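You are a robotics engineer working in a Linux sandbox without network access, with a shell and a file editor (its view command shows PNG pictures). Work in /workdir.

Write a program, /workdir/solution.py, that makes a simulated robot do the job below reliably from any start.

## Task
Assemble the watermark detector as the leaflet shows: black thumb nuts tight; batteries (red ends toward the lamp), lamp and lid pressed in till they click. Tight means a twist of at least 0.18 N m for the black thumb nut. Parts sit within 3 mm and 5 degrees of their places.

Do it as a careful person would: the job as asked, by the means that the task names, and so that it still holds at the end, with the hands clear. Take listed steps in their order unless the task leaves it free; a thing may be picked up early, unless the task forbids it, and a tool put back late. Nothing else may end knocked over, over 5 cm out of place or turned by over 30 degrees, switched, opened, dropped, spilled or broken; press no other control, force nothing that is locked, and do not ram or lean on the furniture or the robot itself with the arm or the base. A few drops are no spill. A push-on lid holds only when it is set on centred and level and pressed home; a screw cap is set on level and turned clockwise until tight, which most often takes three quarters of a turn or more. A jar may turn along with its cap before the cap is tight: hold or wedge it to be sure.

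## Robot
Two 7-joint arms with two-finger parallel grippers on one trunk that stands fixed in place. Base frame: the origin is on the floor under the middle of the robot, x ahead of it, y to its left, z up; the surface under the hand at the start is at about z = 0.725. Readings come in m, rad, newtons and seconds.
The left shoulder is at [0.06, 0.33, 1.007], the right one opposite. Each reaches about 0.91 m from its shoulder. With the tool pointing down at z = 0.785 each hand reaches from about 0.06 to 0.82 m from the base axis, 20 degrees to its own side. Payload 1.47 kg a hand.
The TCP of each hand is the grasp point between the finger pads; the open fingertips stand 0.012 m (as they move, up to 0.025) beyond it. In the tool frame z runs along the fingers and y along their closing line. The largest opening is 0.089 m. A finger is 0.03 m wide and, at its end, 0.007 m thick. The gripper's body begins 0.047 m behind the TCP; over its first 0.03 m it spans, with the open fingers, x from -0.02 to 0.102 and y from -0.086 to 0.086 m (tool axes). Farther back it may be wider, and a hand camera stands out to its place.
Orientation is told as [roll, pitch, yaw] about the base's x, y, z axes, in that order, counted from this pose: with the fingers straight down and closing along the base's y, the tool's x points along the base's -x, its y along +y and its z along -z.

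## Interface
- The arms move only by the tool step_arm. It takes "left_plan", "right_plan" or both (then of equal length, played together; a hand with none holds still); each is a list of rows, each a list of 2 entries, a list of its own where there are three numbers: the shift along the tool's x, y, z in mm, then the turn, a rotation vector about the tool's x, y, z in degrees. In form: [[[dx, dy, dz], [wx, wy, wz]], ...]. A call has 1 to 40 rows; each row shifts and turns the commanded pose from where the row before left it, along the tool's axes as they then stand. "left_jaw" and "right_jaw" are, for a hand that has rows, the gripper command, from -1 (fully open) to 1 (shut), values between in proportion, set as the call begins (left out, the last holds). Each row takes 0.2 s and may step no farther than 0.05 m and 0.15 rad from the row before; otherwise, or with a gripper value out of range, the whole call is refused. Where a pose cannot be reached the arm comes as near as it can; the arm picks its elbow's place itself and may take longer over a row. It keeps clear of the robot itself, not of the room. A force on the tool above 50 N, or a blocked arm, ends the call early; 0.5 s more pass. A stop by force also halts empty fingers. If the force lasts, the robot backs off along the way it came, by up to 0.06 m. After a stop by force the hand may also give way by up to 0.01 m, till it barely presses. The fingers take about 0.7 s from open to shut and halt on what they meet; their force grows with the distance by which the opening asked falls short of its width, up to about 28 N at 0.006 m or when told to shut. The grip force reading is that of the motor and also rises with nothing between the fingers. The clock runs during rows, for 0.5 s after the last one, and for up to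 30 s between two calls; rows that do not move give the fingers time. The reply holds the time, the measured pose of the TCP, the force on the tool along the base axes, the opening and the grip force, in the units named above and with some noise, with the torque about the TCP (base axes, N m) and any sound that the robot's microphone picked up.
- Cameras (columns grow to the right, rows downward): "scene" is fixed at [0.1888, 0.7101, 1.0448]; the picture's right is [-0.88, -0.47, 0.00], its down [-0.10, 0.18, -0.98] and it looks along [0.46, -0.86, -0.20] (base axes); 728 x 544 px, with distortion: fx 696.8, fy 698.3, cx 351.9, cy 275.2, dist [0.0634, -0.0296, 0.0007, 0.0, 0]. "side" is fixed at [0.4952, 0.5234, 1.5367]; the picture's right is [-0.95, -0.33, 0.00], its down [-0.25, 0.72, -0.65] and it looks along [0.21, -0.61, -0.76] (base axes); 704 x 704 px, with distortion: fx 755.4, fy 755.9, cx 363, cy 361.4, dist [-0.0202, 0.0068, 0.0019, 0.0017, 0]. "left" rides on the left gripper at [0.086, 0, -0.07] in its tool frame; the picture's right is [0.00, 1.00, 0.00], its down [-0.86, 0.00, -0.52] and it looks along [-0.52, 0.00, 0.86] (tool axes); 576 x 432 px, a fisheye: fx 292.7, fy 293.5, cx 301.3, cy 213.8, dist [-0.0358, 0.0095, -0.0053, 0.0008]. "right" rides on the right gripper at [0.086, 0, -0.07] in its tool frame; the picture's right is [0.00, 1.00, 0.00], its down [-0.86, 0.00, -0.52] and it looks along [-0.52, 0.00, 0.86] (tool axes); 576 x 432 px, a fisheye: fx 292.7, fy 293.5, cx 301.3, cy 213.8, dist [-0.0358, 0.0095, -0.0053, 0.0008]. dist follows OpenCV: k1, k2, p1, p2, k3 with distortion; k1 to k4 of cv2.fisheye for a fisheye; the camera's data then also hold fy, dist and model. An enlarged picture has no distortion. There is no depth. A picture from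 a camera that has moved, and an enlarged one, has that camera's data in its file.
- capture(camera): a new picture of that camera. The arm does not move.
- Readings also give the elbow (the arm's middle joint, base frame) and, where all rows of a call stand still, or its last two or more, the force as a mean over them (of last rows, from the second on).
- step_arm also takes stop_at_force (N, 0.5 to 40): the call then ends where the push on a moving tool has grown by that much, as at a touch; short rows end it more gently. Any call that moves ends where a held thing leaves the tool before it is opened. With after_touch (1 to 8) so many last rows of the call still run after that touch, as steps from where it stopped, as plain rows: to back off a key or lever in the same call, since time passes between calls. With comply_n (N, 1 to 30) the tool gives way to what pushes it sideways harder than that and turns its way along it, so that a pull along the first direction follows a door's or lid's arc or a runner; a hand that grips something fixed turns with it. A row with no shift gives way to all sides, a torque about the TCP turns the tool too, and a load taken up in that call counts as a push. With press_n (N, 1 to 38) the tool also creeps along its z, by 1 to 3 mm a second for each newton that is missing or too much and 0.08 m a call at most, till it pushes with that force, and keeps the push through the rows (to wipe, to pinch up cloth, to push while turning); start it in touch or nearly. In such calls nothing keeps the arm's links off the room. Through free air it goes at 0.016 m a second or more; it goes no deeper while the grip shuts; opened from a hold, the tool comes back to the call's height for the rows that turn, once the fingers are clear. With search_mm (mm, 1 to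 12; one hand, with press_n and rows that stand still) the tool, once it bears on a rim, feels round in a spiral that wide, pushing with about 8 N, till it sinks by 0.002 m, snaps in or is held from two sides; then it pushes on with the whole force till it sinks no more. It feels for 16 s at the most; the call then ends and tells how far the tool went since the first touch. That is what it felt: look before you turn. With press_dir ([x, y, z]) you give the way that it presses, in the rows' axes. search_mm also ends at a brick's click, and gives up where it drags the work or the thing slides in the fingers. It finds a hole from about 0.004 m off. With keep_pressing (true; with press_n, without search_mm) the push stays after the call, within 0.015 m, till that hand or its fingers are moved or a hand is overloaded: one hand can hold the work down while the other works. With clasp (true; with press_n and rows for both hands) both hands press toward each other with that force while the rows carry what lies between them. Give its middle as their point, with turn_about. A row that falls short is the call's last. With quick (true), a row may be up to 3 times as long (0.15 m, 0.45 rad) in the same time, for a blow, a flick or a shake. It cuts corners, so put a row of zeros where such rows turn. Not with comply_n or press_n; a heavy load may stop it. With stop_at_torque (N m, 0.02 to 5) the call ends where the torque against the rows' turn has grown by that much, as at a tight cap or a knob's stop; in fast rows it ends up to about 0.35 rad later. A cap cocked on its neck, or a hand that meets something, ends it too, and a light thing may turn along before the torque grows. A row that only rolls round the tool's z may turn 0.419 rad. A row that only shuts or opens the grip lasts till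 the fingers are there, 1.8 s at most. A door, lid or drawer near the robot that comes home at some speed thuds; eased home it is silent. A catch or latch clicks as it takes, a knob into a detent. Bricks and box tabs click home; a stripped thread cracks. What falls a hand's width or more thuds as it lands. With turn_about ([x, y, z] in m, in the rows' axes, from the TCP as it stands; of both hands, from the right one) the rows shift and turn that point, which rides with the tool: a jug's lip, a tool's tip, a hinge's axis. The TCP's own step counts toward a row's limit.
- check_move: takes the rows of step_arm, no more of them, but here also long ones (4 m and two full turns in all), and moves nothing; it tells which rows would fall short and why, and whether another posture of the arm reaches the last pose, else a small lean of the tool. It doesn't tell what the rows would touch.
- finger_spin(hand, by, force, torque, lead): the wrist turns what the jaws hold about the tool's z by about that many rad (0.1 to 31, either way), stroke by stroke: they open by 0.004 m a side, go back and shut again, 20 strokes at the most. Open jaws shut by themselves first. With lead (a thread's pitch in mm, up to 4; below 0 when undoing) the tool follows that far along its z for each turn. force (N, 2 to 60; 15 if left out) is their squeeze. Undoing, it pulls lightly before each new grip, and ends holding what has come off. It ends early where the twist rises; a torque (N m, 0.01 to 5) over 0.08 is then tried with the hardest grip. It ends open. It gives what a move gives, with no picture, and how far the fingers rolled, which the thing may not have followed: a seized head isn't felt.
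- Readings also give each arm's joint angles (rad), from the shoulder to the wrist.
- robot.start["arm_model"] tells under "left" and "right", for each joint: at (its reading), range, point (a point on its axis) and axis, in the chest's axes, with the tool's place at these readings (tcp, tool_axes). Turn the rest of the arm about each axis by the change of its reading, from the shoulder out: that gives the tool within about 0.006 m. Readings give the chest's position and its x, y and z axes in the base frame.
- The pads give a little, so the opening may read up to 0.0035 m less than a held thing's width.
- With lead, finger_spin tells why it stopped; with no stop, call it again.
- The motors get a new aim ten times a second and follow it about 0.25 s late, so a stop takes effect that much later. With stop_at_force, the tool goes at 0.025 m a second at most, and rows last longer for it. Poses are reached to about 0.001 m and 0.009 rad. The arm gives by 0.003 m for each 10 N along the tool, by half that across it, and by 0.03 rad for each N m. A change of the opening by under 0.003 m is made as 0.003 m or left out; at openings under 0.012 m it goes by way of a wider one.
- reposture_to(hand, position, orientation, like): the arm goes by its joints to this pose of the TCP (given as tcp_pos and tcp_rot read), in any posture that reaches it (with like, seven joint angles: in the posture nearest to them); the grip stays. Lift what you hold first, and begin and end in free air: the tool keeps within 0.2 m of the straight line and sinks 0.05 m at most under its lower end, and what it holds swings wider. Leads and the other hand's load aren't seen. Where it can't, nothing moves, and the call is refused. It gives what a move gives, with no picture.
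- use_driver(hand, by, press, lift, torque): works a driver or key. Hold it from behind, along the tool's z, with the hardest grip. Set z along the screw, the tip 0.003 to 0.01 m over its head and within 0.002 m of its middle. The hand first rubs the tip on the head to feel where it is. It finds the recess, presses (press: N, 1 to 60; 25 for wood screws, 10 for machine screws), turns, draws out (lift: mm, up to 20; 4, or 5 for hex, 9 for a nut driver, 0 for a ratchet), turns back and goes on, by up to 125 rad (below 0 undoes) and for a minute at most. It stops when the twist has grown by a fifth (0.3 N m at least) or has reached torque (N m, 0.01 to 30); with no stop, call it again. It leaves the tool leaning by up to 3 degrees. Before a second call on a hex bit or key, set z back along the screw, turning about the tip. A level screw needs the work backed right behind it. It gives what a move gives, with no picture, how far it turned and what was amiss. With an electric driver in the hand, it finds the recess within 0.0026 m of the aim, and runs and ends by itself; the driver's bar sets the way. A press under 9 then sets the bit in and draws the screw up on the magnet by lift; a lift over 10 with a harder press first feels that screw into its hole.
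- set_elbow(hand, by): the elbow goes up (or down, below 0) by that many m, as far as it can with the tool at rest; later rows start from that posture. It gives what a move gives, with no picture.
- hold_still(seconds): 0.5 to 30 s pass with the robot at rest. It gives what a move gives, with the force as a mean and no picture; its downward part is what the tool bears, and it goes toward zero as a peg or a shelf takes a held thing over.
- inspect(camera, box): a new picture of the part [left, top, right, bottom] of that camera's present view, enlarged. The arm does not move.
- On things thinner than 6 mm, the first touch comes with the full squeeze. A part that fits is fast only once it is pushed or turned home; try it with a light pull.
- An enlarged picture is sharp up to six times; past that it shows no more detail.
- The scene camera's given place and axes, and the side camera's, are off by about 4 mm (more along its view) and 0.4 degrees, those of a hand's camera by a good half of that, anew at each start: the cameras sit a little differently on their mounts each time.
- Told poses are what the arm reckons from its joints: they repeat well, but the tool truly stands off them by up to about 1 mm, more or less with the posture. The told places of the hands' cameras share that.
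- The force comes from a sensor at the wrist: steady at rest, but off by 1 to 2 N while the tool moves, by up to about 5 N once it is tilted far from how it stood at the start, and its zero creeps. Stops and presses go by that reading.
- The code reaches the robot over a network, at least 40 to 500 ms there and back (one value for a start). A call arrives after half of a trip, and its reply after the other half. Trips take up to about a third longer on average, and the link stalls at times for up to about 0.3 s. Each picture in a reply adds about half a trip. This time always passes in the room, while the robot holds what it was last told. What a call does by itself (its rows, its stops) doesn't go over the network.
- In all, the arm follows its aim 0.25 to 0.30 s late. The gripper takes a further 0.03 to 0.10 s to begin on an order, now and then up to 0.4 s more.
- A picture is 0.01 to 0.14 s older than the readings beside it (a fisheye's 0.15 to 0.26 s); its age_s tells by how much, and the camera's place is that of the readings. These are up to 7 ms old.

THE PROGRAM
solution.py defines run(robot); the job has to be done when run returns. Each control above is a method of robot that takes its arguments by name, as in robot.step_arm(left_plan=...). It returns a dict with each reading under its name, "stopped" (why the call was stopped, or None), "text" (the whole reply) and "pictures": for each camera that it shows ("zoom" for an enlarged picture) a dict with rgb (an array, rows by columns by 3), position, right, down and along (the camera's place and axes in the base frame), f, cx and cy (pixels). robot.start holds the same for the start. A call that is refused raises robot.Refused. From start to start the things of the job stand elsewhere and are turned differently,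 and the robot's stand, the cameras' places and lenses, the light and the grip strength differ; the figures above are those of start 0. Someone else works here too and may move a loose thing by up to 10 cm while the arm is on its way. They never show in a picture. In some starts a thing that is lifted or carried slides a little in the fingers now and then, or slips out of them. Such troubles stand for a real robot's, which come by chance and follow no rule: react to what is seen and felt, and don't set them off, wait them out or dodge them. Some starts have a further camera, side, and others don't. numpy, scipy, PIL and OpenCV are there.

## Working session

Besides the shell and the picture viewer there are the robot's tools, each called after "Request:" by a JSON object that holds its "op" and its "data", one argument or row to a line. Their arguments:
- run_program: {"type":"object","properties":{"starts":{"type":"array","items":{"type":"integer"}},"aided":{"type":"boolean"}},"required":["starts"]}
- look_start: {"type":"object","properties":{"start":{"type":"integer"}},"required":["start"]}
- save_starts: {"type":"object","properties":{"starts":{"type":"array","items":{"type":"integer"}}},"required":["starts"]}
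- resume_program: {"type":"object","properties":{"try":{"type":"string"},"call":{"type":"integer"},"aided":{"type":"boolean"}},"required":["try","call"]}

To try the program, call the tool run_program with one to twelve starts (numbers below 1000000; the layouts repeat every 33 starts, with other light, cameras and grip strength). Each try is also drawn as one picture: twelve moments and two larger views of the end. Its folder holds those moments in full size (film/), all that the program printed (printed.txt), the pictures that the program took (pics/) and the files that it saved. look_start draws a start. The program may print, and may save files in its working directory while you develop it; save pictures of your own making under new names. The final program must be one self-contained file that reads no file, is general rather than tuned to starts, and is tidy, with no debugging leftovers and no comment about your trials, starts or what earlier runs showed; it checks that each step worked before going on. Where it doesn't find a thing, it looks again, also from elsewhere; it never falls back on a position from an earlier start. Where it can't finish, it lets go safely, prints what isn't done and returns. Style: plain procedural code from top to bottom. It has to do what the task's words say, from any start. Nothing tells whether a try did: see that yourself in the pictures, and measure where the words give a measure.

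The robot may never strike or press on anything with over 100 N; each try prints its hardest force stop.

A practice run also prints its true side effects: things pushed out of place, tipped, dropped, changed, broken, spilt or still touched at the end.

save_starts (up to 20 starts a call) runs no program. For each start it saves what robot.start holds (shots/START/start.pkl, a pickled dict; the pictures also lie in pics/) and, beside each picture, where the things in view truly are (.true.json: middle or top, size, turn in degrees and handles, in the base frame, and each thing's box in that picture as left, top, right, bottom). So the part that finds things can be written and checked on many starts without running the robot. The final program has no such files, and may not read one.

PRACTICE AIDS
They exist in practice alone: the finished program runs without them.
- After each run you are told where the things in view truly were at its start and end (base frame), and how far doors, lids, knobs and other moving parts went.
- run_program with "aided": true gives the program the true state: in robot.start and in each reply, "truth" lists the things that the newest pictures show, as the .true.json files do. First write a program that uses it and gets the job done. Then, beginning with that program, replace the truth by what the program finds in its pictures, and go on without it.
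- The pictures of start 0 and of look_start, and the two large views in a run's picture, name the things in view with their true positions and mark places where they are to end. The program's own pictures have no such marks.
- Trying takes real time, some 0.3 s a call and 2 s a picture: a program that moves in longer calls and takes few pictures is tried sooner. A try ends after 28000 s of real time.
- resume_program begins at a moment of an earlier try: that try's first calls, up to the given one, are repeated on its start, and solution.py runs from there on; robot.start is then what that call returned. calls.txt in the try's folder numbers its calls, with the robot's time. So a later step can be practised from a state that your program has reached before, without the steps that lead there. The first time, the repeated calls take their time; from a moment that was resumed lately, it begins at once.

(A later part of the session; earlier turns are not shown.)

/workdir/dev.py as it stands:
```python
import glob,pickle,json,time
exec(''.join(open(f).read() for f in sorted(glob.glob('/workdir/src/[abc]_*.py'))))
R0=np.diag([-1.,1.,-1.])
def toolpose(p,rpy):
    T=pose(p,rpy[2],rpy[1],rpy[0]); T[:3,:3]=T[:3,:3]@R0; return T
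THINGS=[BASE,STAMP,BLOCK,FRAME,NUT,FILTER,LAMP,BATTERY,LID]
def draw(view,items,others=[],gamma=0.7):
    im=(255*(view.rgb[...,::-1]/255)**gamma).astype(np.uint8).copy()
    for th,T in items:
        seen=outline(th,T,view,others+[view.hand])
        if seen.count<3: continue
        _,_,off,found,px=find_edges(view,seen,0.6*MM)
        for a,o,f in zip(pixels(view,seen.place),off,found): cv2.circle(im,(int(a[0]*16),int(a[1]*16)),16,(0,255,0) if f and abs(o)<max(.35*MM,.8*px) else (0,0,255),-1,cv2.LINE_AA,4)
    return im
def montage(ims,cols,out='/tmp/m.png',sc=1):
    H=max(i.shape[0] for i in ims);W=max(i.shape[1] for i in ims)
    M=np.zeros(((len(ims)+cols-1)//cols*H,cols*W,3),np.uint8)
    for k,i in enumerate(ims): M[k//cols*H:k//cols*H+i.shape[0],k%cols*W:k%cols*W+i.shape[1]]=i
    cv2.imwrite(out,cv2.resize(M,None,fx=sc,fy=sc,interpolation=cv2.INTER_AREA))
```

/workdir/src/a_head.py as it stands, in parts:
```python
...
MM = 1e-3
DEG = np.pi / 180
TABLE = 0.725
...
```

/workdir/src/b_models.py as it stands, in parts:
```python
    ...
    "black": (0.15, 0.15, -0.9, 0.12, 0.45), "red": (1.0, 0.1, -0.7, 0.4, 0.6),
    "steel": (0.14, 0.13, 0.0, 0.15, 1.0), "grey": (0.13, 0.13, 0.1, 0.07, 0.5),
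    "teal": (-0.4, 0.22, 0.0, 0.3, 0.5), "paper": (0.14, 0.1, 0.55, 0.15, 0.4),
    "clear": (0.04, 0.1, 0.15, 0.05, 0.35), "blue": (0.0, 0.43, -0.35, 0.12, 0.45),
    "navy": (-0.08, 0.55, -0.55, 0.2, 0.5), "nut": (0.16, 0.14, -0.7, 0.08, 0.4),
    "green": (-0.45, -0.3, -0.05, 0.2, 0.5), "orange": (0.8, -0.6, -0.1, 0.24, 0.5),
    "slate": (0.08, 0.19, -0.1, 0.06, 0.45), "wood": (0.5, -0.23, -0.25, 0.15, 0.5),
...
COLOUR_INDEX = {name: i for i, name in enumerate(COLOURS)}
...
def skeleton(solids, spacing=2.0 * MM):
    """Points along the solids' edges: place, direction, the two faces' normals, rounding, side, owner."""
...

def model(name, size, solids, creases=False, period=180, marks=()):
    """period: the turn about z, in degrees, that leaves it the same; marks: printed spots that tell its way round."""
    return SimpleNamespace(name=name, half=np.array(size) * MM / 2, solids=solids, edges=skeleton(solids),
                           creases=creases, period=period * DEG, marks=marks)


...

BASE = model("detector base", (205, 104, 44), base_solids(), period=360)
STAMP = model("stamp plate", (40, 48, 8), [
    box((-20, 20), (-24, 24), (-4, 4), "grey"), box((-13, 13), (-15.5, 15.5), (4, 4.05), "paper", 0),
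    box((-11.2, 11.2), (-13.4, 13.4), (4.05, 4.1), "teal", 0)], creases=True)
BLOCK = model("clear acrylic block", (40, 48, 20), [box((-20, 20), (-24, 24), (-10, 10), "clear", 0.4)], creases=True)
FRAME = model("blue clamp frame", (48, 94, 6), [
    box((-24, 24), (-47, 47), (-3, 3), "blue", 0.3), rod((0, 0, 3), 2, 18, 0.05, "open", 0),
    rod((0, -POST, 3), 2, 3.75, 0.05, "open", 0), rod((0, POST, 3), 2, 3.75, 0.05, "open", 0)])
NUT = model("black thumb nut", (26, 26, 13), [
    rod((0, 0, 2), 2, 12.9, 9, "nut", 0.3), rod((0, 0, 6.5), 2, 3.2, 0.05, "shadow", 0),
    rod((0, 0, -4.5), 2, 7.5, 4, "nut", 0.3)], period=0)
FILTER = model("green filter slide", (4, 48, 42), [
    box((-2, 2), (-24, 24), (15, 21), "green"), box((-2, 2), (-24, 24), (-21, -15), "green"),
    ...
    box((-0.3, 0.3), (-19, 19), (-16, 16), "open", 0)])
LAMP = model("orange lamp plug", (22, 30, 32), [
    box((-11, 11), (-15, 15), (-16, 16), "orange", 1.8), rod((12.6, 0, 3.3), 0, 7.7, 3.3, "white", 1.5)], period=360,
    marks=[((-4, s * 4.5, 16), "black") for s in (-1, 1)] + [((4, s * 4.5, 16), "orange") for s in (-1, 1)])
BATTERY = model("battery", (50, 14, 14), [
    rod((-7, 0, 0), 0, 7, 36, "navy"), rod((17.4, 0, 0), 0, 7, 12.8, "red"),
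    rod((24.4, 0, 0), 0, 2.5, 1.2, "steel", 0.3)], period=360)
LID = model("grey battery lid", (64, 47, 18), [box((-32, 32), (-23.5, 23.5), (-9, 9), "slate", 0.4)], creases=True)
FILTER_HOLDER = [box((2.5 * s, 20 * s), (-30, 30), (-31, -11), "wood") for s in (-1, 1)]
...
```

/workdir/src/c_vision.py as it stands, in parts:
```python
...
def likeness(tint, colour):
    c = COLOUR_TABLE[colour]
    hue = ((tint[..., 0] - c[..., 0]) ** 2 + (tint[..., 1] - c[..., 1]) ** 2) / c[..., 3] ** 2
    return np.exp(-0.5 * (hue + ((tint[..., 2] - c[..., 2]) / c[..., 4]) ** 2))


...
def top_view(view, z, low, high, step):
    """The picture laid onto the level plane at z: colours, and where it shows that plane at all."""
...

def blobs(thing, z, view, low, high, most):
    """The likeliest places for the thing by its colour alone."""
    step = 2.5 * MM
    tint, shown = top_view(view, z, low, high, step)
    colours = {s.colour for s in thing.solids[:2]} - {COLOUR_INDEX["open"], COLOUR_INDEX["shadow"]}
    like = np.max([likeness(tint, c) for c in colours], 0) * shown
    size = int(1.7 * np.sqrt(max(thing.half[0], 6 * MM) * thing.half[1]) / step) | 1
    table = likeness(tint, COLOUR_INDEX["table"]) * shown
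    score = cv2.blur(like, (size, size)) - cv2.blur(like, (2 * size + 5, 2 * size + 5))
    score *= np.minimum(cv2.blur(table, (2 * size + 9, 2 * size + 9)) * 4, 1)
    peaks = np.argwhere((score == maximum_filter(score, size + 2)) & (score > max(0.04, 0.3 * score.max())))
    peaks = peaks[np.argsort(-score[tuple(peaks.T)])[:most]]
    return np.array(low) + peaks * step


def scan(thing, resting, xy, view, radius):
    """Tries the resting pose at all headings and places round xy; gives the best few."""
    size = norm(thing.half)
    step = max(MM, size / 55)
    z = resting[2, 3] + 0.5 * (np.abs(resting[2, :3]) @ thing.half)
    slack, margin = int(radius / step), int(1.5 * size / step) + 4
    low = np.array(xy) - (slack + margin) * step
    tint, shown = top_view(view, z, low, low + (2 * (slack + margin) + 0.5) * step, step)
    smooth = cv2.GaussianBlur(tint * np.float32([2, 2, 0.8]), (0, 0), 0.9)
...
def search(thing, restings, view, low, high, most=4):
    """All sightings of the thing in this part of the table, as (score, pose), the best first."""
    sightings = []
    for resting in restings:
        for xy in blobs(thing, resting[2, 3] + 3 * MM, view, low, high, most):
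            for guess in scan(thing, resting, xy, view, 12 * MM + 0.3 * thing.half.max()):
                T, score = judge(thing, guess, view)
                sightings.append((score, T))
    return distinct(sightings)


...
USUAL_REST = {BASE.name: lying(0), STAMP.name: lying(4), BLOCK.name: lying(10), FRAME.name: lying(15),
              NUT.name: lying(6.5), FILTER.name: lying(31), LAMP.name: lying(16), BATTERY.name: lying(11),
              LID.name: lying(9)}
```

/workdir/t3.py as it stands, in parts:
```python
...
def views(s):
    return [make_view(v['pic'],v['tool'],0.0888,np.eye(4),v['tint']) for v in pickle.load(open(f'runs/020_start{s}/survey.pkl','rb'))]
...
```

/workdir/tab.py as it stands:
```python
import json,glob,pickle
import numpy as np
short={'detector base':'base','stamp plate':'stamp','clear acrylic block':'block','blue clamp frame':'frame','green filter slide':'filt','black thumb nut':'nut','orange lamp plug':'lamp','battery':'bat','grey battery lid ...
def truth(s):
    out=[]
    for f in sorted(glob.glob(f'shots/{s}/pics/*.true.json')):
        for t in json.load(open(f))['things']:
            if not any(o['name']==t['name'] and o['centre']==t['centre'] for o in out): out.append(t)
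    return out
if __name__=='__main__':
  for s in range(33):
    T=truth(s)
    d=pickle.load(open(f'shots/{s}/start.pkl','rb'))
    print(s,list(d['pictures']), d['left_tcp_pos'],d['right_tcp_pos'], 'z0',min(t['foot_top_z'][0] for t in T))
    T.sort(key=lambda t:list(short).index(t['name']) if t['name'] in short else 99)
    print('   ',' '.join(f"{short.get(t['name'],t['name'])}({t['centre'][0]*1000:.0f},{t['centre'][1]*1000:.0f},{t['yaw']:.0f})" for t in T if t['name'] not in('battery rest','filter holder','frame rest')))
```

```bash
cd /workdir && python3 - <<'E'
s=open('src/b_models.py').read()
s=s.replace('"grey": (0.13, 0.13, 0.1, 0.07, 0.5)','"grey": (0.14, 0.12, 0.2, 0.06, 0.45)')
s=s.replace('"teal": (-0.4, 0.22, 0.0, 0.3, 0.5)','"teal": (-0.2, 0.17, 0.15, 0.3, 0.5)')
s=s.replace('"clear": (0.04, 0.1, 0.15, 0.05, 0.35)','"clear": (0.025, 0.09, 0.12, 0.04, 0.3)')
s=s.replace('"nut": (0.16, 0.14, -0.7, 0.08, 0.4)','"nut": (0.15, 0.13, -0.6, 0.07, 0.4)')
s=s.replace('"green": (-0.45, -0.3, -0.05, 0.2, 0.5), "orange": (0.8, -0.6, -0.1, 0.24, 0.5)','"green": (-0.3, -0.3, -0.15, 0.17, 0.5), "orange": (0.72, -0.5, -0.1, 0.2, 0.5)')
s=s.replace('"navy": (-0.08, 0.55, -0.55, 0.2, 0.5)','"navy": (-0.05, 0.5, -0.6, 0.16, 0.5)')
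open('src/b_models.py','w').write(s)
s=open('src/c_vision.py').read()
a=s.index('def blobs'); b=s.index('def scan')
s=s[:a]+'''def blobs(thing, z, view, low, high, most):
    """The likeliest places for the thing by its colour alone."""
    step = 2.5 * MM
    tint, shown = top_view(view, z, low, high, step)
    table = likeness(tint, COLOUR_INDEX["table"]) * shown
    tint = tint - cv2.blur(tint * table[..., None], (51, 51)) / (cv2.blur(table, (51, 51))[..., None] + 0.02)
    colours = {s.colour for s in thing.solids[:3 if thing is STAMP else 2 if thing is BATTERY else 1]}
    like = np.max([likeness(tint, c) for c in colours], 0) * shown
    size = int(1.7 * np.sqrt(max(thing.half[0], 6 * MM) * thing.half[1]) / step) | 1
    score = cv2.blur(like, (size, size)) - cv2.blur(like, (2 * size + 5, 2 * size + 5))
    score *= np.minimum(cv2.blur(table, (2 * size + 17, 2 * size + 17)) * 4, 1)
    peaks = np.argwhere((score == maximum_filter(score, size + 2)) & (score > max(0.03, 0.25 * score.max())))
    peaks = peaks[np.argsort(-score[tuple(peaks.T)])[:most]]
    return np.array(low) + peaks * step


'''+s[b:]
open('src/c_vision.py','w').write(s)
E
cat > t4.py <<'E'
from t3 import *
from tab import short
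for s in range(33,45):
    V=views(s); o=f'{s}'; t0=time.time()
    for th in THINGS:
        B=[blobs(th,USUAL_REST[th.name][2,3]+3*MM,v,(0.28,-0.7),(1.0,0.55),6) for v in V]
        for t in truth(s%33):
            if t['name']==th.name:
                o+=' '+short[th.name]+':'+''.join(next((str(i) for i,xy in enumerate(b) if norm(xy-t['centre'][:2])<0.012+0.3*th.half.max()),'-') for b in B)
    print(o,f'{time.time()-t0:.0f}s')
E
python3 t4.py
```

```text
33 base:0--2 stamp:---- block:0000 frame:0100 nut:1000 nut:0111 filt:-1-- lamp:001- bat:1100 bat:0052 lid:0000 2s
34 base:01-- stamp:---- block:0-00 frame:4300 nut:1111 nut:0000 filt:01-- lamp:0000 bat:1110 bat:0001 lid:0000 2s
35 base:0000 stamp:---- block:0000 frame:0100 nut:1101 nut:0010 filt:-1-- lamp:000- bat:0--- bat:1--- lid:0000 2s
36 base:0000 stamp:---- block:0000 frame:0000 nut:0010 nut:2101 filt:-0-- lamp:0000 bat:00-- bat:11-- lid:00-- 2s
37 base:0000 stamp:---- block:0000 frame:-000 nut:0001 nut:1110 filt:112- lamp:1000 bat:10-- bat:01-- lid:000- 2s
38 base:0000 stamp:---- block:-000 frame:0000 nut:0110 nut:1001 filt:-002 lamp:000- bat:10-- bat:01-- lid:0000 2s
39 base:0011 stamp:---- block:-000 frame:1100 nut:0101 nut:-41- filt:-000 lamp:0000 bat:1100 bat:0031 lid:000- 2s
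40 base:0000 stamp:---- block:0000 frame:0000 nut:0112 nut:1400 filt:-122 lamp:0000 bat:21-- bat:00-0 lid:00-- 2s
41 base:0000 stamp:---- block:0000 frame:0000 nut:0001 nut:1110 filt:---- lamp:00-0 bat:211- bat:0000 lid:0000 2s
42 base:1-00 stamp:---- block:--00 frame:1200 nut:0001 nut:1-10 filt:--01 lamp:00-0 bat:2051 bat:11-2 lid:0000 2s
43 base:0-11 stamp:---- block:0000 frame:0000 nut:1201 nut:0012 filt:01-- lamp:00-- bat:000- bat:111- lid:000- 2s
44 base:0-0- stamp:---- block:-300 frame:3300 nut:0011 nut:1100 filt:0--0 lamp:00-- bat:2201 bat:0010 lid:0000 2s
```

```bash
cd /workdir && python3 - <<'E'
s=open('src/c_vision.py').read()
s=s.replace('''    colours = {s.colour for s in thing.solids[:3 if thing is STAMP else 2 if thing is BATTERY else 1]}
    like = np.max([likeness(tint, c) for c in colours], 0) * shown
    size = int(1.7 * np.sqrt(max(thing.half[0], 6 * MM) * thing.half[1]) / step) | 1
''','''    like = np.max([likeness(tint, COLOUR_INDEX[colour]) for colour in thing.cues], 0) * shown
    size = int(1.7 * np.sqrt(np.sort(thing.half)[1:].prod()) / step) | 1
''')
open('src/c_vision.py','w').write(s)
s=open('src/b_models.py').read()
s=s.replace('''def model(name, size, solids, creases=False, period=180, marks=()):
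    """period: the turn about z, in degrees, that leaves it the same; marks: printed spots that tell its way round."""
    return SimpleNamespace(name=name, half=np.array(size) * MM / 2, solids=solids, edges=skeleton(solids),
                           creases=creases, period=period * DEG, marks=marks)''','''def model(name, size, cues, solids, creases=False, period=180, marks=()):
    """cues: the colours that give it away from afar; period: the turn about z, in degrees, that leaves it the same;
    marks: printed spots that tell its way round."""
    return SimpleNamespace(name=name, half=np.array(size) * MM / 2, cues=cues, solids=solids, edges=skeleton(solids),
                           creases=creases, period=period * DEG, marks=marks)''')
for a,c in (('(205, 104, 44)','["white"]'),('(40, 48, 8)','["grey", "paper"]'),('(40, 48, 20)','["clear"]'),('(48, 94, 6)','["blue"]'),('(26, 26, 13)','["nut"]'),('(4, 48, 42)','["green", "wood"]'),('(22, 30, 32)','["orange"]'),('(50, 14, 14)','["navy", "red"]'),('(64, 47, 18)','["slate"]')):
    assert a in s
    s=s.replace(a+', ',a+', '+c+', ')
s=s.replace('["clear"], [box','["clear"], [\n    box').replace('["slate"], [box','["slate"], [\n    box')
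open('src/b_models.py','w').write(s)
E
python3 t4.py
```

```text
33 base:0--2 stamp:3-54 block:0000 frame:0100 nut:1000 nut:0111 filt:---- lamp:00-- bat:1100 bat:0052 lid:0000 3s
34 base:01-- stamp:--54 block:0-00 frame:4300 nut:1111 nut:0000 filt:-1-- lamp:0000 bat:1110 bat:0001 lid:0000 2s
35 base:0000 stamp:5--4 block:0000 frame:0100 nut:1101 nut:0010 filt:---- lamp:0000 bat:0--- bat:1--- lid:0000 2s
36 base:0000 stamp:--24 block:0000 frame:0000 nut:0010 nut:2101 filt:-0-- lamp:0000 bat:00-- bat:11-- lid:00-- 2s
37 base:0000 stamp:---- block:0000 frame:-000 nut:0001 nut:1110 filt:-0-- lamp:1100 bat:10-- bat:01-- lid:000- 2s
38 base:0000 stamp:-53- block:-000 frame:0000 nut:0110 nut:1001 filt:-1-- lamp:000- bat:10-- bat:01-- lid:0000 2s
39 base:0011 stamp:1420 block:-000 frame:1100 nut:0101 nut:-41- filt:-2-- lamp:0000 bat:1100 bat:0031 lid:000- 2s
40 base:0000 stamp:53-- block:0000 frame:0000 nut:0112 nut:1400 filt:---- lamp:0000 bat:21-- bat:00-0 lid:00-- 2s
41 base:0000 stamp:---3 block:0000 frame:0000 nut:0001 nut:1110 filt:---- lamp:00-0 bat:211- bat:0000 lid:0000 2s
42 base:1-00 stamp:--33 block:--00 frame:1200 nut:0001 nut:1-10 filt:---- lamp:0000 bat:2051 bat:11-2 lid:0000 2s
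43 base:0-11 stamp:---- block:0000 frame:0000 nut:1201 nut:0012 filt:---- lamp:00-0 bat:000- bat:111- lid:000- 2s
44 base:0-0- stamp:---2 block:-300 frame:3300 nut:0011 nut:1100 filt:---- lamp:0000 bat:2201 bat:0010 lid:0000 2s
```

```bash
cd /workdir && python3 - <<'E'
s=open('src/c_vision.py').read()
a=s.index('def blobs'); b=s.index('def scan')
s=s[:a]+'''def blobs(thing, view, low, high, most):
    """The likeliest places for the thing: patches of its size and colour with the table round them."""
    step = 2.5 * MM
    tint, shown = top_view(view, TABLE + 15 * MM, low, high, step)
    table = likeness(tint, COLOUR_INDEX["table"]) * shown
    tint = tint - cv2.blur(tint * table[..., None], (51, 51)) / (cv2.blur(table, (51, 51))[..., None] + 0.02)
    like = np.max([likeness(tint, COLOUR_INDEX[colour]) for colour in thing.cues], 0) * shown
    size = int(1.7 * np.sqrt(np.sort(thing.half)[1:].prod()) / step) | 1
    inner, outer = (size + 6, size + 6), (size + 22, size + 22)
    ring = [(cv2.boxFilter(x, -1, outer, normalize=False) - cv2.boxFilter(x, -1, inner, normalize=False))
            / (np.prod(outer) - np.prod(inner)) for x in (like, table)]
    score = (cv2.blur(like, (size, size)) - ring[0]) * (0.15 + ring[1]) ** 2
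    peaks = np.argwhere((score == maximum_filter(score, size + 2)) & (score > max(0.02, 0.2 * score.max())))
    peaks = peaks[np.argsort(-score[tuple(peaks.T)])[:most]]
    return np.array(low) + peaks * step


'''+s[b:]
s=s.replace('blobs(thing, resting[2, 3] + 3 * MM, view, low, high, most)','blobs(thing, view, low, high, most)')
open('src/c_vision.py','w').write(s)
E
sed -i 's/blobs(th,USUAL_REST\[th.name\]\[2,3\]+3\*MM,v/blobs(th,v/' t4.py; python3 t4.py
```

```text
33 base:---- stamp:0100 block:1000 frame:-111 nut:1100 nut:0011 filt:-000 lamp:00-- bat:2044 bat:01-- lid:0000 3s
34 base:---- stamp:4100 block:5100 frame:---- nut:1111 nut:0000 filt:-0-0 lamp:00-0 bat:11-- bat:00-- lid:0000 3s
35 base:---- stamp:0000 block:0000 frame:021- nut:1100 nut:0011 filt:-0-- lamp:00-- bat:0-4- bat:1--- lid:0000 3s
36 base:---- stamp:0000 block:0000 frame:-01- nut:0010 nut:1101 filt:00-0 lamp:0001 bat:00-- bat:11-- lid:00-- 3s
37 base:00-- stamp:0000 block:0000 frame:---- nut:0001 nut:1110 filt:00-- lamp:0000 bat:10-- bat:015- lid:000- 2s
38 base:01-0 stamp:1000 block:-000 frame:01-0 nut:0110 nut:1001 filt:00-- lamp:001- bat:10-- bat:01-- lid:0000 2s
39 base:00-- stamp:0000 block:-000 frame:-1-- nut:0000 nut:-11- filt:0000 lamp:00-- bat:21-- bat:0045 lid:0003 2s
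40 base:---- stamp:0000 block:0000 frame:001- nut:0011 nut:1100 filt:00-- lamp:00-- bat:11-- bat:0244 lid:00-- 2s
41 base:0000 stamp:1200 block:0000 frame:2-1- nut:0000 nut:1111 filt:-0-4 lamp:00-- bat:10-- bat:01-- lid:0000 2s
42 base:1101 stamp:3000 block:0100 frame:--0- nut:0000 nut:--11 filt:00-0 lamp:0000 bat:32-- bat:0144 lid:0000 2s
43 base:-1-- stamp:0000 block:0000 frame:01-- nut:1100 nut:0011 filt:-0-1 lamp:00-- bat:10-- bat:024- lid:00-- 2s
44 base:0000 stamp:-300 block:5200 frame:-41- nut:0011 nut:1100 filt:3--- lamp:00-- bat:1143 bat:0031 lid:0000 2s
```

```bash
cd /workdir && python3 - <<'E'
s=open('src/c_vision.py').read()
s=s.replace("    inner, outer = (size + 6, size + 6), (size + 22, size + 22)\n","    span = int(2 * thing.half.max() / step) | 1\n    inner, outer = (span + 4, span + 4), (span + 20, span + 20)\n")
open('src/c_vision.py','w').write(s)
E
python3 t4.py
```

```text
33 base:0000 stamp:0100 block:1000 frame:1100 nut:1100 nut:0011 filt:-000 lamp:00-- bat:0022 bat:1145 lid:0000 2s
34 base:0000 stamp:4100 block:4100 frame:2100 nut:1111 nut:0000 filt:00-0 lamp:00-0 bat:00-- bat:11-- lid:0000 2s
35 base:0000 stamp:0000 block:0000 frame:0000 nut:1100 nut:0011 filt:-0-- lamp:00-- bat:02-- bat:---- lid:0000 2s
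36 base:0000 stamp:0000 block:0000 frame:0000 nut:0010 nut:1101 filt:00-0 lamp:0001 bat:00-- bat:114- lid:00-- 2s
37 base:0000 stamp:0000 block:0000 frame:0000 nut:0001 nut:1110 filt:00-- lamp:0000 bat:00-- bat:115- lid:000- 2s
38 base:0000 stamp:1000 block:-000 frame:0000 nut:0110 nut:1001 filt:00-- lamp:001- bat:10-- bat:01-- lid:0000 2s
39 base:0000 stamp:0000 block:5000 frame:1100 nut:0000 nut:-11- filt:0000 lamp:00-- bat:0143 bat:1032 lid:000- 2s
40 base:0000 stamp:0000 block:0000 frame:0000 nut:0011 nut:1100 filt:00-0 lamp:00-- bat:01-- bat:1354 lid:00-- 2s
41 base:00-- stamp:2200 block:0000 frame:0000 nut:0000 nut:1111 filt:00-3 lamp:00-- bat:002- bat:11-- lid:0000 2s
42 base:0000 stamp:3000 block:0100 frame:2200 nut:0000 nut:--11 filt:00-0 lamp:0000 bat:2054 bat:0145 lid:0000 2s
43 base:0000 stamp:0000 block:0000 frame:0000 nut:1100 nut:0011 filt:-020 lamp:00-- bat:005- bat:124- lid:00-- 2s
44 base:0000 stamp:-300 block:4100 frame:1100 nut:0011 nut:1100 filt:3--- lamp:00-- bat:0021 bat:1132 lid:0000 2s
```

```bash
cd /workdir && head -22 runs/018_start24/printed.txt | cut -c1-175; for r in 016 017; do echo $r; head -24 runs/${r}_start24/printed.txt | cut -c1-150; done
```

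```text
[367] pressed [505.7 132.5 807.5] [0.0, 0.003, -1.12] [-1.4, 0.6, 4.5] [0.0, 0.09, 0.03] 0.026 []
[372] turned 3.793 [505.5 132.8 806.8] [-0.002, -0.002, 0.972] [-0.6, 1.0, 3.4] [0.0, -0.02, -0.01] 0.026 []
[379] pressed [505.4 132.8 807.5] [0.003, 0.002, -1.101] [-1.0, 0.4, 4.0] [-0.02, 0.11, 0.02] 0.0256 []
[384] turned 2.932 [505.3 132.9 806.9] [-0.004, -0.002, 1.904] [0.6, 0.2, 0.5] [-0.01, 0.02, -0.19] 0.0256 ['stopped in row 18 (left hand): the torque grew by the amount asked
[391] pressed [505.1 132.9 809.6] [0.002, 0.0, -1.047] [-1.3, 0.0, 2.7] [-0.01, 0.08, 0.01] 0.026 []
[392] turned 0.218 [505.1 132.4 809.2] [0.0, -0.002, -1.298] [0.2, 1.7, -0.2] [-0.07, 0.09, -0.17] 0.0256 ['stopped in row 3 (left hand): the torque grew by the amount asked; 
[396] v001_after ['detector base', 'black thumb nut'] [0.69 0.51]
[396]   sits [-0.04  0.12 -0.41 -0.34 -0.22  0.06]
[408] pressed [529.9  62.7 809.4] [0.0, 0.0, -0.864] [-0.6, 0.2, 2.3] [-0.02, 0.06, 0.01] 0.026 []
[414] turned 4.149 [529.6  64.  808.9] [0.002, -0.002, 0.858] [-0.7, 3.1, 3.5] [0.0, 0.04, 0.13] 0.0256 []
[421] pressed [529.9  62.3 809.2] [0.0, -0.002, -1.239] [-2.7, -0.5, 2.6] [0.04, -0.02, -0.02] 0.0256 []
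[426] turned 1.677 [530.   62.3 808.8] [0.0, 0.002, -3.103] [0.5, -0.2, 0.3] [-0.05, 0.04, -0.06] 0.0256 ['stopped in row 11 (left hand): the torque grew by the amount asked; 
[432] pressed [529.9  62.1 809.1] [0.002, -0.003, -1.04] [-3.2, 0.1, 4.9] [0.1, 0.03, 0.03] 0.026 []
[433] turned 0.029 [530.4  61.5 808.9] [0.0, -0.004, -1.08] [0.3, -0.9, 0.0] [0.01, -0.01, -0.08] 0.0264 ['stopped in row 2 (left hand): the torque grew by the amount asked; t
[437] v002_after ['detector base', 'black thumb nut'] [0.9  0.79]
[437]   sits [-0.04  0.11  0.83 -1.01 -0.38  0.08]
[447] pressed [506.2 132.1 808.8] [-0.002, 0.002, -0.761] [-3.9, -1.2, 4.4] [0.07, -0.04, -0.01] 0.0256 []
[448] turned 0.059 [507.1 133.2 808.3] [-0.002, 0.002, -0.824] [-1.0, 0.2, 0.2] [0.16, -0.16, -0.14] 0.0256 ['stopped in row 2 (left hand): the torque grew by the amount asked
[453] v003_after ['detector base', 'black thumb nut'] [0.73 0.56]
[453]   sits [-0.02  0.1  -0.53 -0.55  0.18 -0.06]
[453] [{'name': 'blue clamp frame', 'centre': [0.517, 0.098, 0.778], 'size': [0.048, 0.094, 0.006], 'yaw': 16.0, 'tilt': 0, 'foot_top_z': [0.775, 0.781]}, {'name': 'black thum
[453] CHECKPOINT tight call 230
016
[366] back [505.7 132.3 807.4] [0.003, 0.0, -1.423] [0.3, 0.1, 0.1] [-0.04, 0.06, 0.01] 0.026 []
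[372] fwd -1.965 [506.1 133.  806.8] [0.002, 0.0, 0.866] [-2.2, 2.5, 9.4] [0.09, 0.14, 0.04] 0.026 []
[378] back [505.9 132.3 805.9] [0.001, -0.002, -1.447] [-4.2, 1.0, 9.8] [-0.13, -0.06, 0.03] 0.026 []
[379] fwd 1.559 [505.6 132.6 805.9] [0.002, -0.004, -1.583] [0.9, 0.2, -0.8] [-0.07, 0.07, 0.0] 0.0256 ['stopped in row 3 (left hand): the torque grew
[380] inch 1.468 [505.6 132.6 805.8] [0.002, -0.005, -1.684] [-6.4, 1.8, 13.7] [0.02, 0.16, 0.13] 0.0256 []
[382] inch 1.382 [505.6 132.6 805.8] [0.002, -0.007, -1.78] [-5.1, 1.7, 11.7] [0.07, 0.07, 0.12] 0.0256 []
[383] inch 1.292 [505.6 132.6 805.8] [0.002, -0.007, -1.883] [-5.3, 2.1, 11.8] [0.04, 0.11, 0.13] 0.0256 []
[384] inch 1.21 [505.5 132.6 805.8] [0.004, -0.003, -1.981] [-7.0, 3.0, 12.3] [0.04, 0.1, 0.13] 0.0256 []
[386] inch 1.119 [505.5 132.7 805.8] [0.003, -0.005, -2.082] [-7.1, 3.4, 12.6] [0.02, 0.08, 0.15] 0.0256 []
[387] inch 1.031 [505.5 132.7 805.8] [0.004, -0.005, -2.18] [-6.9, 3.2, 12.7] [0.08, 0.07, 0.14] 0.0256 []
[388] inch 0.942 [505.5 132.7 805.7] [0.005, -0.005, -2.281] [-6.6, 3.1, 12.1] [0.06, 0.1, 0.15] 0.0256 []
[390] inch 0.855 [505.5 132.8 805.7] [0.005, -0.005, -2.379] [-6.4, 3.4, 12.5] [0.09, 0.08, 0.15] 0.0256 []
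[391] inch 0.766 [505.5 132.8 805.7] [0.005, -0.005, -2.48] [-5.7, 2.7, 10.4] [0.03, 0.05, 0.17] 0.0256 []
[392] inch 0.677 [505.6 132.8 805.6] [0.007, -0.004, -2.578] [-6.9, 3.3, 12.3] [0.06, 0.02, 0.16] 0.0256 []
[394] rest [505.6 132.8 805.6] [0.007, -0.004, -2.578] [-6.7, 3.3, 12.0] [0.06, 0.04, 0.16] 0.0256 []
[396] open [505.6 132.8 805.6] [0.007, -0.004, -2.578] [0.0, 0.1, 0.0] [-0.02, 0.0, 0.01] 0.0395 []
[398] v001_after ['detector base', 'black thumb nut'] [0.7  0.75]
[398]   sits [ 0.11  0.05  1.04 -0.17  1.22  0.02]
[398] v002_after ['detector base', 'black thumb nut'] [0.56 0.7 ]
[398]   sits [ 0.21 -0.06  1.06 -0.75  1.18  0.01]
[398] CHECKPOINT tight4 call 194
017
[366] back [505.9 132.4 807.3] [0.004, 0.0, -1.021] [0.8, 0.5, 0.0] [-0.05, 0.09, 0.04] 0.0256 []
[367] inch 0.4 [505.7 132.3 807.2] [0.002, 0.002, -1.424] [0.8, 0.3, -0.1] [0.04, 0.04, -0.02] 0.0256 []
[368] inch 0.8 [505.4 132.3 807.1] [0.001, 0.002, -1.818] [0.0, 0.0, -0.1] [0.03, 0.01, -0.02] 0.0256 []
[370] inch 1.2 [505.2 132.4 807.1] [0.002, 0.004, -2.22] [-0.5, 0.4, 0.0] [-0.01, -0.02, 0.03] 0.0256 []
[371] inch 1.6 [505.1 132.6 807. ] [0.002, 0.003, -2.622] [-2.7, 0.0, 0.5] [-0.03, 0.0, 0.04] 0.0256 []
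[372] inch 2.0 [505.1 132.6 807.2] [-0.002, 0.002, -3.02] [-2.0, 1.6, 1.1] [-0.17, -0.04, 0.03] 0.0256 []
[373] inch 2.4 [504.9 133.1 807.2] [0.001, 0.002, 2.862] [-1.5, 2.2, 0.9] [-0.04, 0.03, 0.04] 0.0256 []
[374] inch 2.8 [505.1 133.3 807.1] [0.0, 0.002, 2.459] [-0.7, 2.3, 0.0] [-0.02, -0.06, -0.01] 0.0256 []
[376] inch 3.2 [505.3 133.4 807. ] [0.002, 0.002, 2.065] [-2.2, 2.7, 2.9] [0.0, 0.05, 0.01] 0.0256 []
[377] inch 3.6 [505.5 133.4 806.8] [0.002, 0.0, 1.658] [-2.6, 3.0, 3.2] [0.02, -0.02, 0.02] 0.0256 []
[378] inch 4.0 [505.7 133.4 806.7] [0.0, 0.0, 1.264] [-2.5, 2.7, 2.5] [-0.01, 0.04, 0.03] 0.0256 []
[379] inch 4.4 [505.9 133.2 806.7] [0.002, 0.0, 0.86] [-0.4, 3.5, 2.1] [0.04, 0.07, 0.02] 0.0256 []
[380] inch 4.8 [506.  133.1 806.6] [0.002, -0.002, 0.461] [2.3, 1.7, 1.8] [0.04, 0.08, 0.0] 0.0256 []
[386] back [505.9 132.2 806.3] [0.0, -0.002, -1.039] [-1.0, -0.2, 0.5] [0.0, 0.02, -0.01] 0.026 []
[387] inch 5.2 [505.6 132.1 806.2] [0.0, 0.0, -1.438] [-0.3, 0.1, 0.1] [0.03, -0.01, -0.03] 0.0256 []
[388] inch 5.6 [505.3 132.  806. ] [0.0, 0.0, -1.839] [0.6, -0.3, 0.2] [-0.04, 0.04, 0.06] 0.0256 []
[389] inch 6.0 [505.1 132.1 806. ] [0.0, 0.0, -2.242] [-1.6, 0.4, 1.3] [0.0, -0.02, 0.01] 0.0256 []
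[390] inch 6.4 [505.  132.3 805.9] [0.0, 0.0, -2.642] [-2.7, 0.7, 0.8] [-0.05, -0.03, 0.05] 0.0256 []
[391] inch 6.8 [505.1 132.9 805.7] [0.0, 0.002, -3.042] [0.1, 0.6, 0.0] [-0.02, 0.05, 0.05] 0.0256 []
[392] inch 7.2 [505.4 133.  805.6] [-0.002, 0.002, 2.845] [-1.4, 2.0, 0.4] [-0.02, -0.01, 0.09] 0.0256 []
[394] inch 7.6 [505.6 133.1 805.6] [0.0, 0.0, 2.44] [-0.8, 1.5, 2.2] [-0.01, 0.06, 0.09] 0.0256 []
[395] inch 8.0 [505.9 133.  805.7] [-0.002, 0.004, 2.042] [-1.8, 2.3, 3.5] [0.03, 0.03, 0.12] 0.0256 []
[396] inch 8.4 [506.  133.  805.7] [-0.004, 0.002, 1.646] [1.8, 2.2, 2.0] [-0.06, -0.01, 0.08] 0.0256 []
[397] inch 8.8 [506.2 133.  805.7] [-0.004, -0.002, 1.244] [1.9, 2.5, 2.0] [-0.15, -0.1, 0.14] 0.0256 []
```

```bash
cd /workdir && sed -n 25,60p runs/017_start24/printed.txt | cut -c1-120 | awk '{print $2,$3,$(NF-7),$(NF-6),$(NF-5),$(NF-2)}' | tr '\n' ';'; grep -n "def run" -A32 runs/017_start24/solution.py | tail -30
```

```text
inch 9.2 [2.1, 2.0, 2.0] 0.16];inch 9.6 [2.3, 2.7, 2.1] 0.11];back [505.8 [0.7, 0.6, 2.3] 0.0];inch 10.0 [0.3, 0.6, 3.2] 0.06];inch 10.4 [0.0, 0.7, 3.1] 0.06];inch 10.8 [1.6, 1.5, 1.9] 0.1];inch 11.2 [2.6, 2.2, 3.4] 0.1];inch 11.6 [0.4, 1.6, 3.8] 0.1];inch 12.0 [1.0, 1.5, 3.1] 0.08];inch 12.4 [1.3, 1.5, 2.8] 0.13];inch 12.8 [0.9, 1.7, 4.1] 0.1];inch 13.2 [-0.5, 2.3, 4.5] 0.15];inch 13.6 [1.3, 2.8, 3.4] 0.29];inch 14.0 [1.6, 2.0, 4.9] 0.37];open [506.6 [0.1, 0.0, 0.0] 0.01];v001_after ['detector v001_after ['detector base', nut'];sits [-0.12 sits [-0.12 -0.1 -0.83;v002_after ['detector v002_after ['detector base', nut'];sits [-0.05 [423] sits [-0.05 -0.37;1081:def run(robot):
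1082-    x = restore(robot, "015_start24/cp_spun4.pk")
1083-    way, held, hand = x.way, x.held, x.way.hand
1084-    total = 0
1085-    for k in range(4):
1086-        regrip(hand, -2.4)
1087-        for i in range(12):
1088-            play(hand, [world.aim[hand] @ twist(np.array([0, 0, 0.4 / 6.28 * MM, 0, 0, 0.4]))], settle=1)
1089-            total += 0.4
1090-            rep(hand, "inch", total)
1091-            if abs(world.reading[hand + "_torque"][2]) > 0.3:
1092-                break
1093-        else:
1094-            continue
1095-        break
1096-    play(hand, [], 0.04, settle=2)
1097-    rep(hand, "open")
1098-    move(hand, shifted(world.aim[hand], UP * 0.05), 0.015, settle=2)
1099-    after(hand, 4)
1100-    after(hand, 3)
1101-    peek(apply(world.base, [0.06, 0, 0.06]))
1102-    checkpoint("tight4", way=way, held=held)awk: cmd. line:1: (FILENAME=- FNR=20) fatal: attempt to access field -2
```

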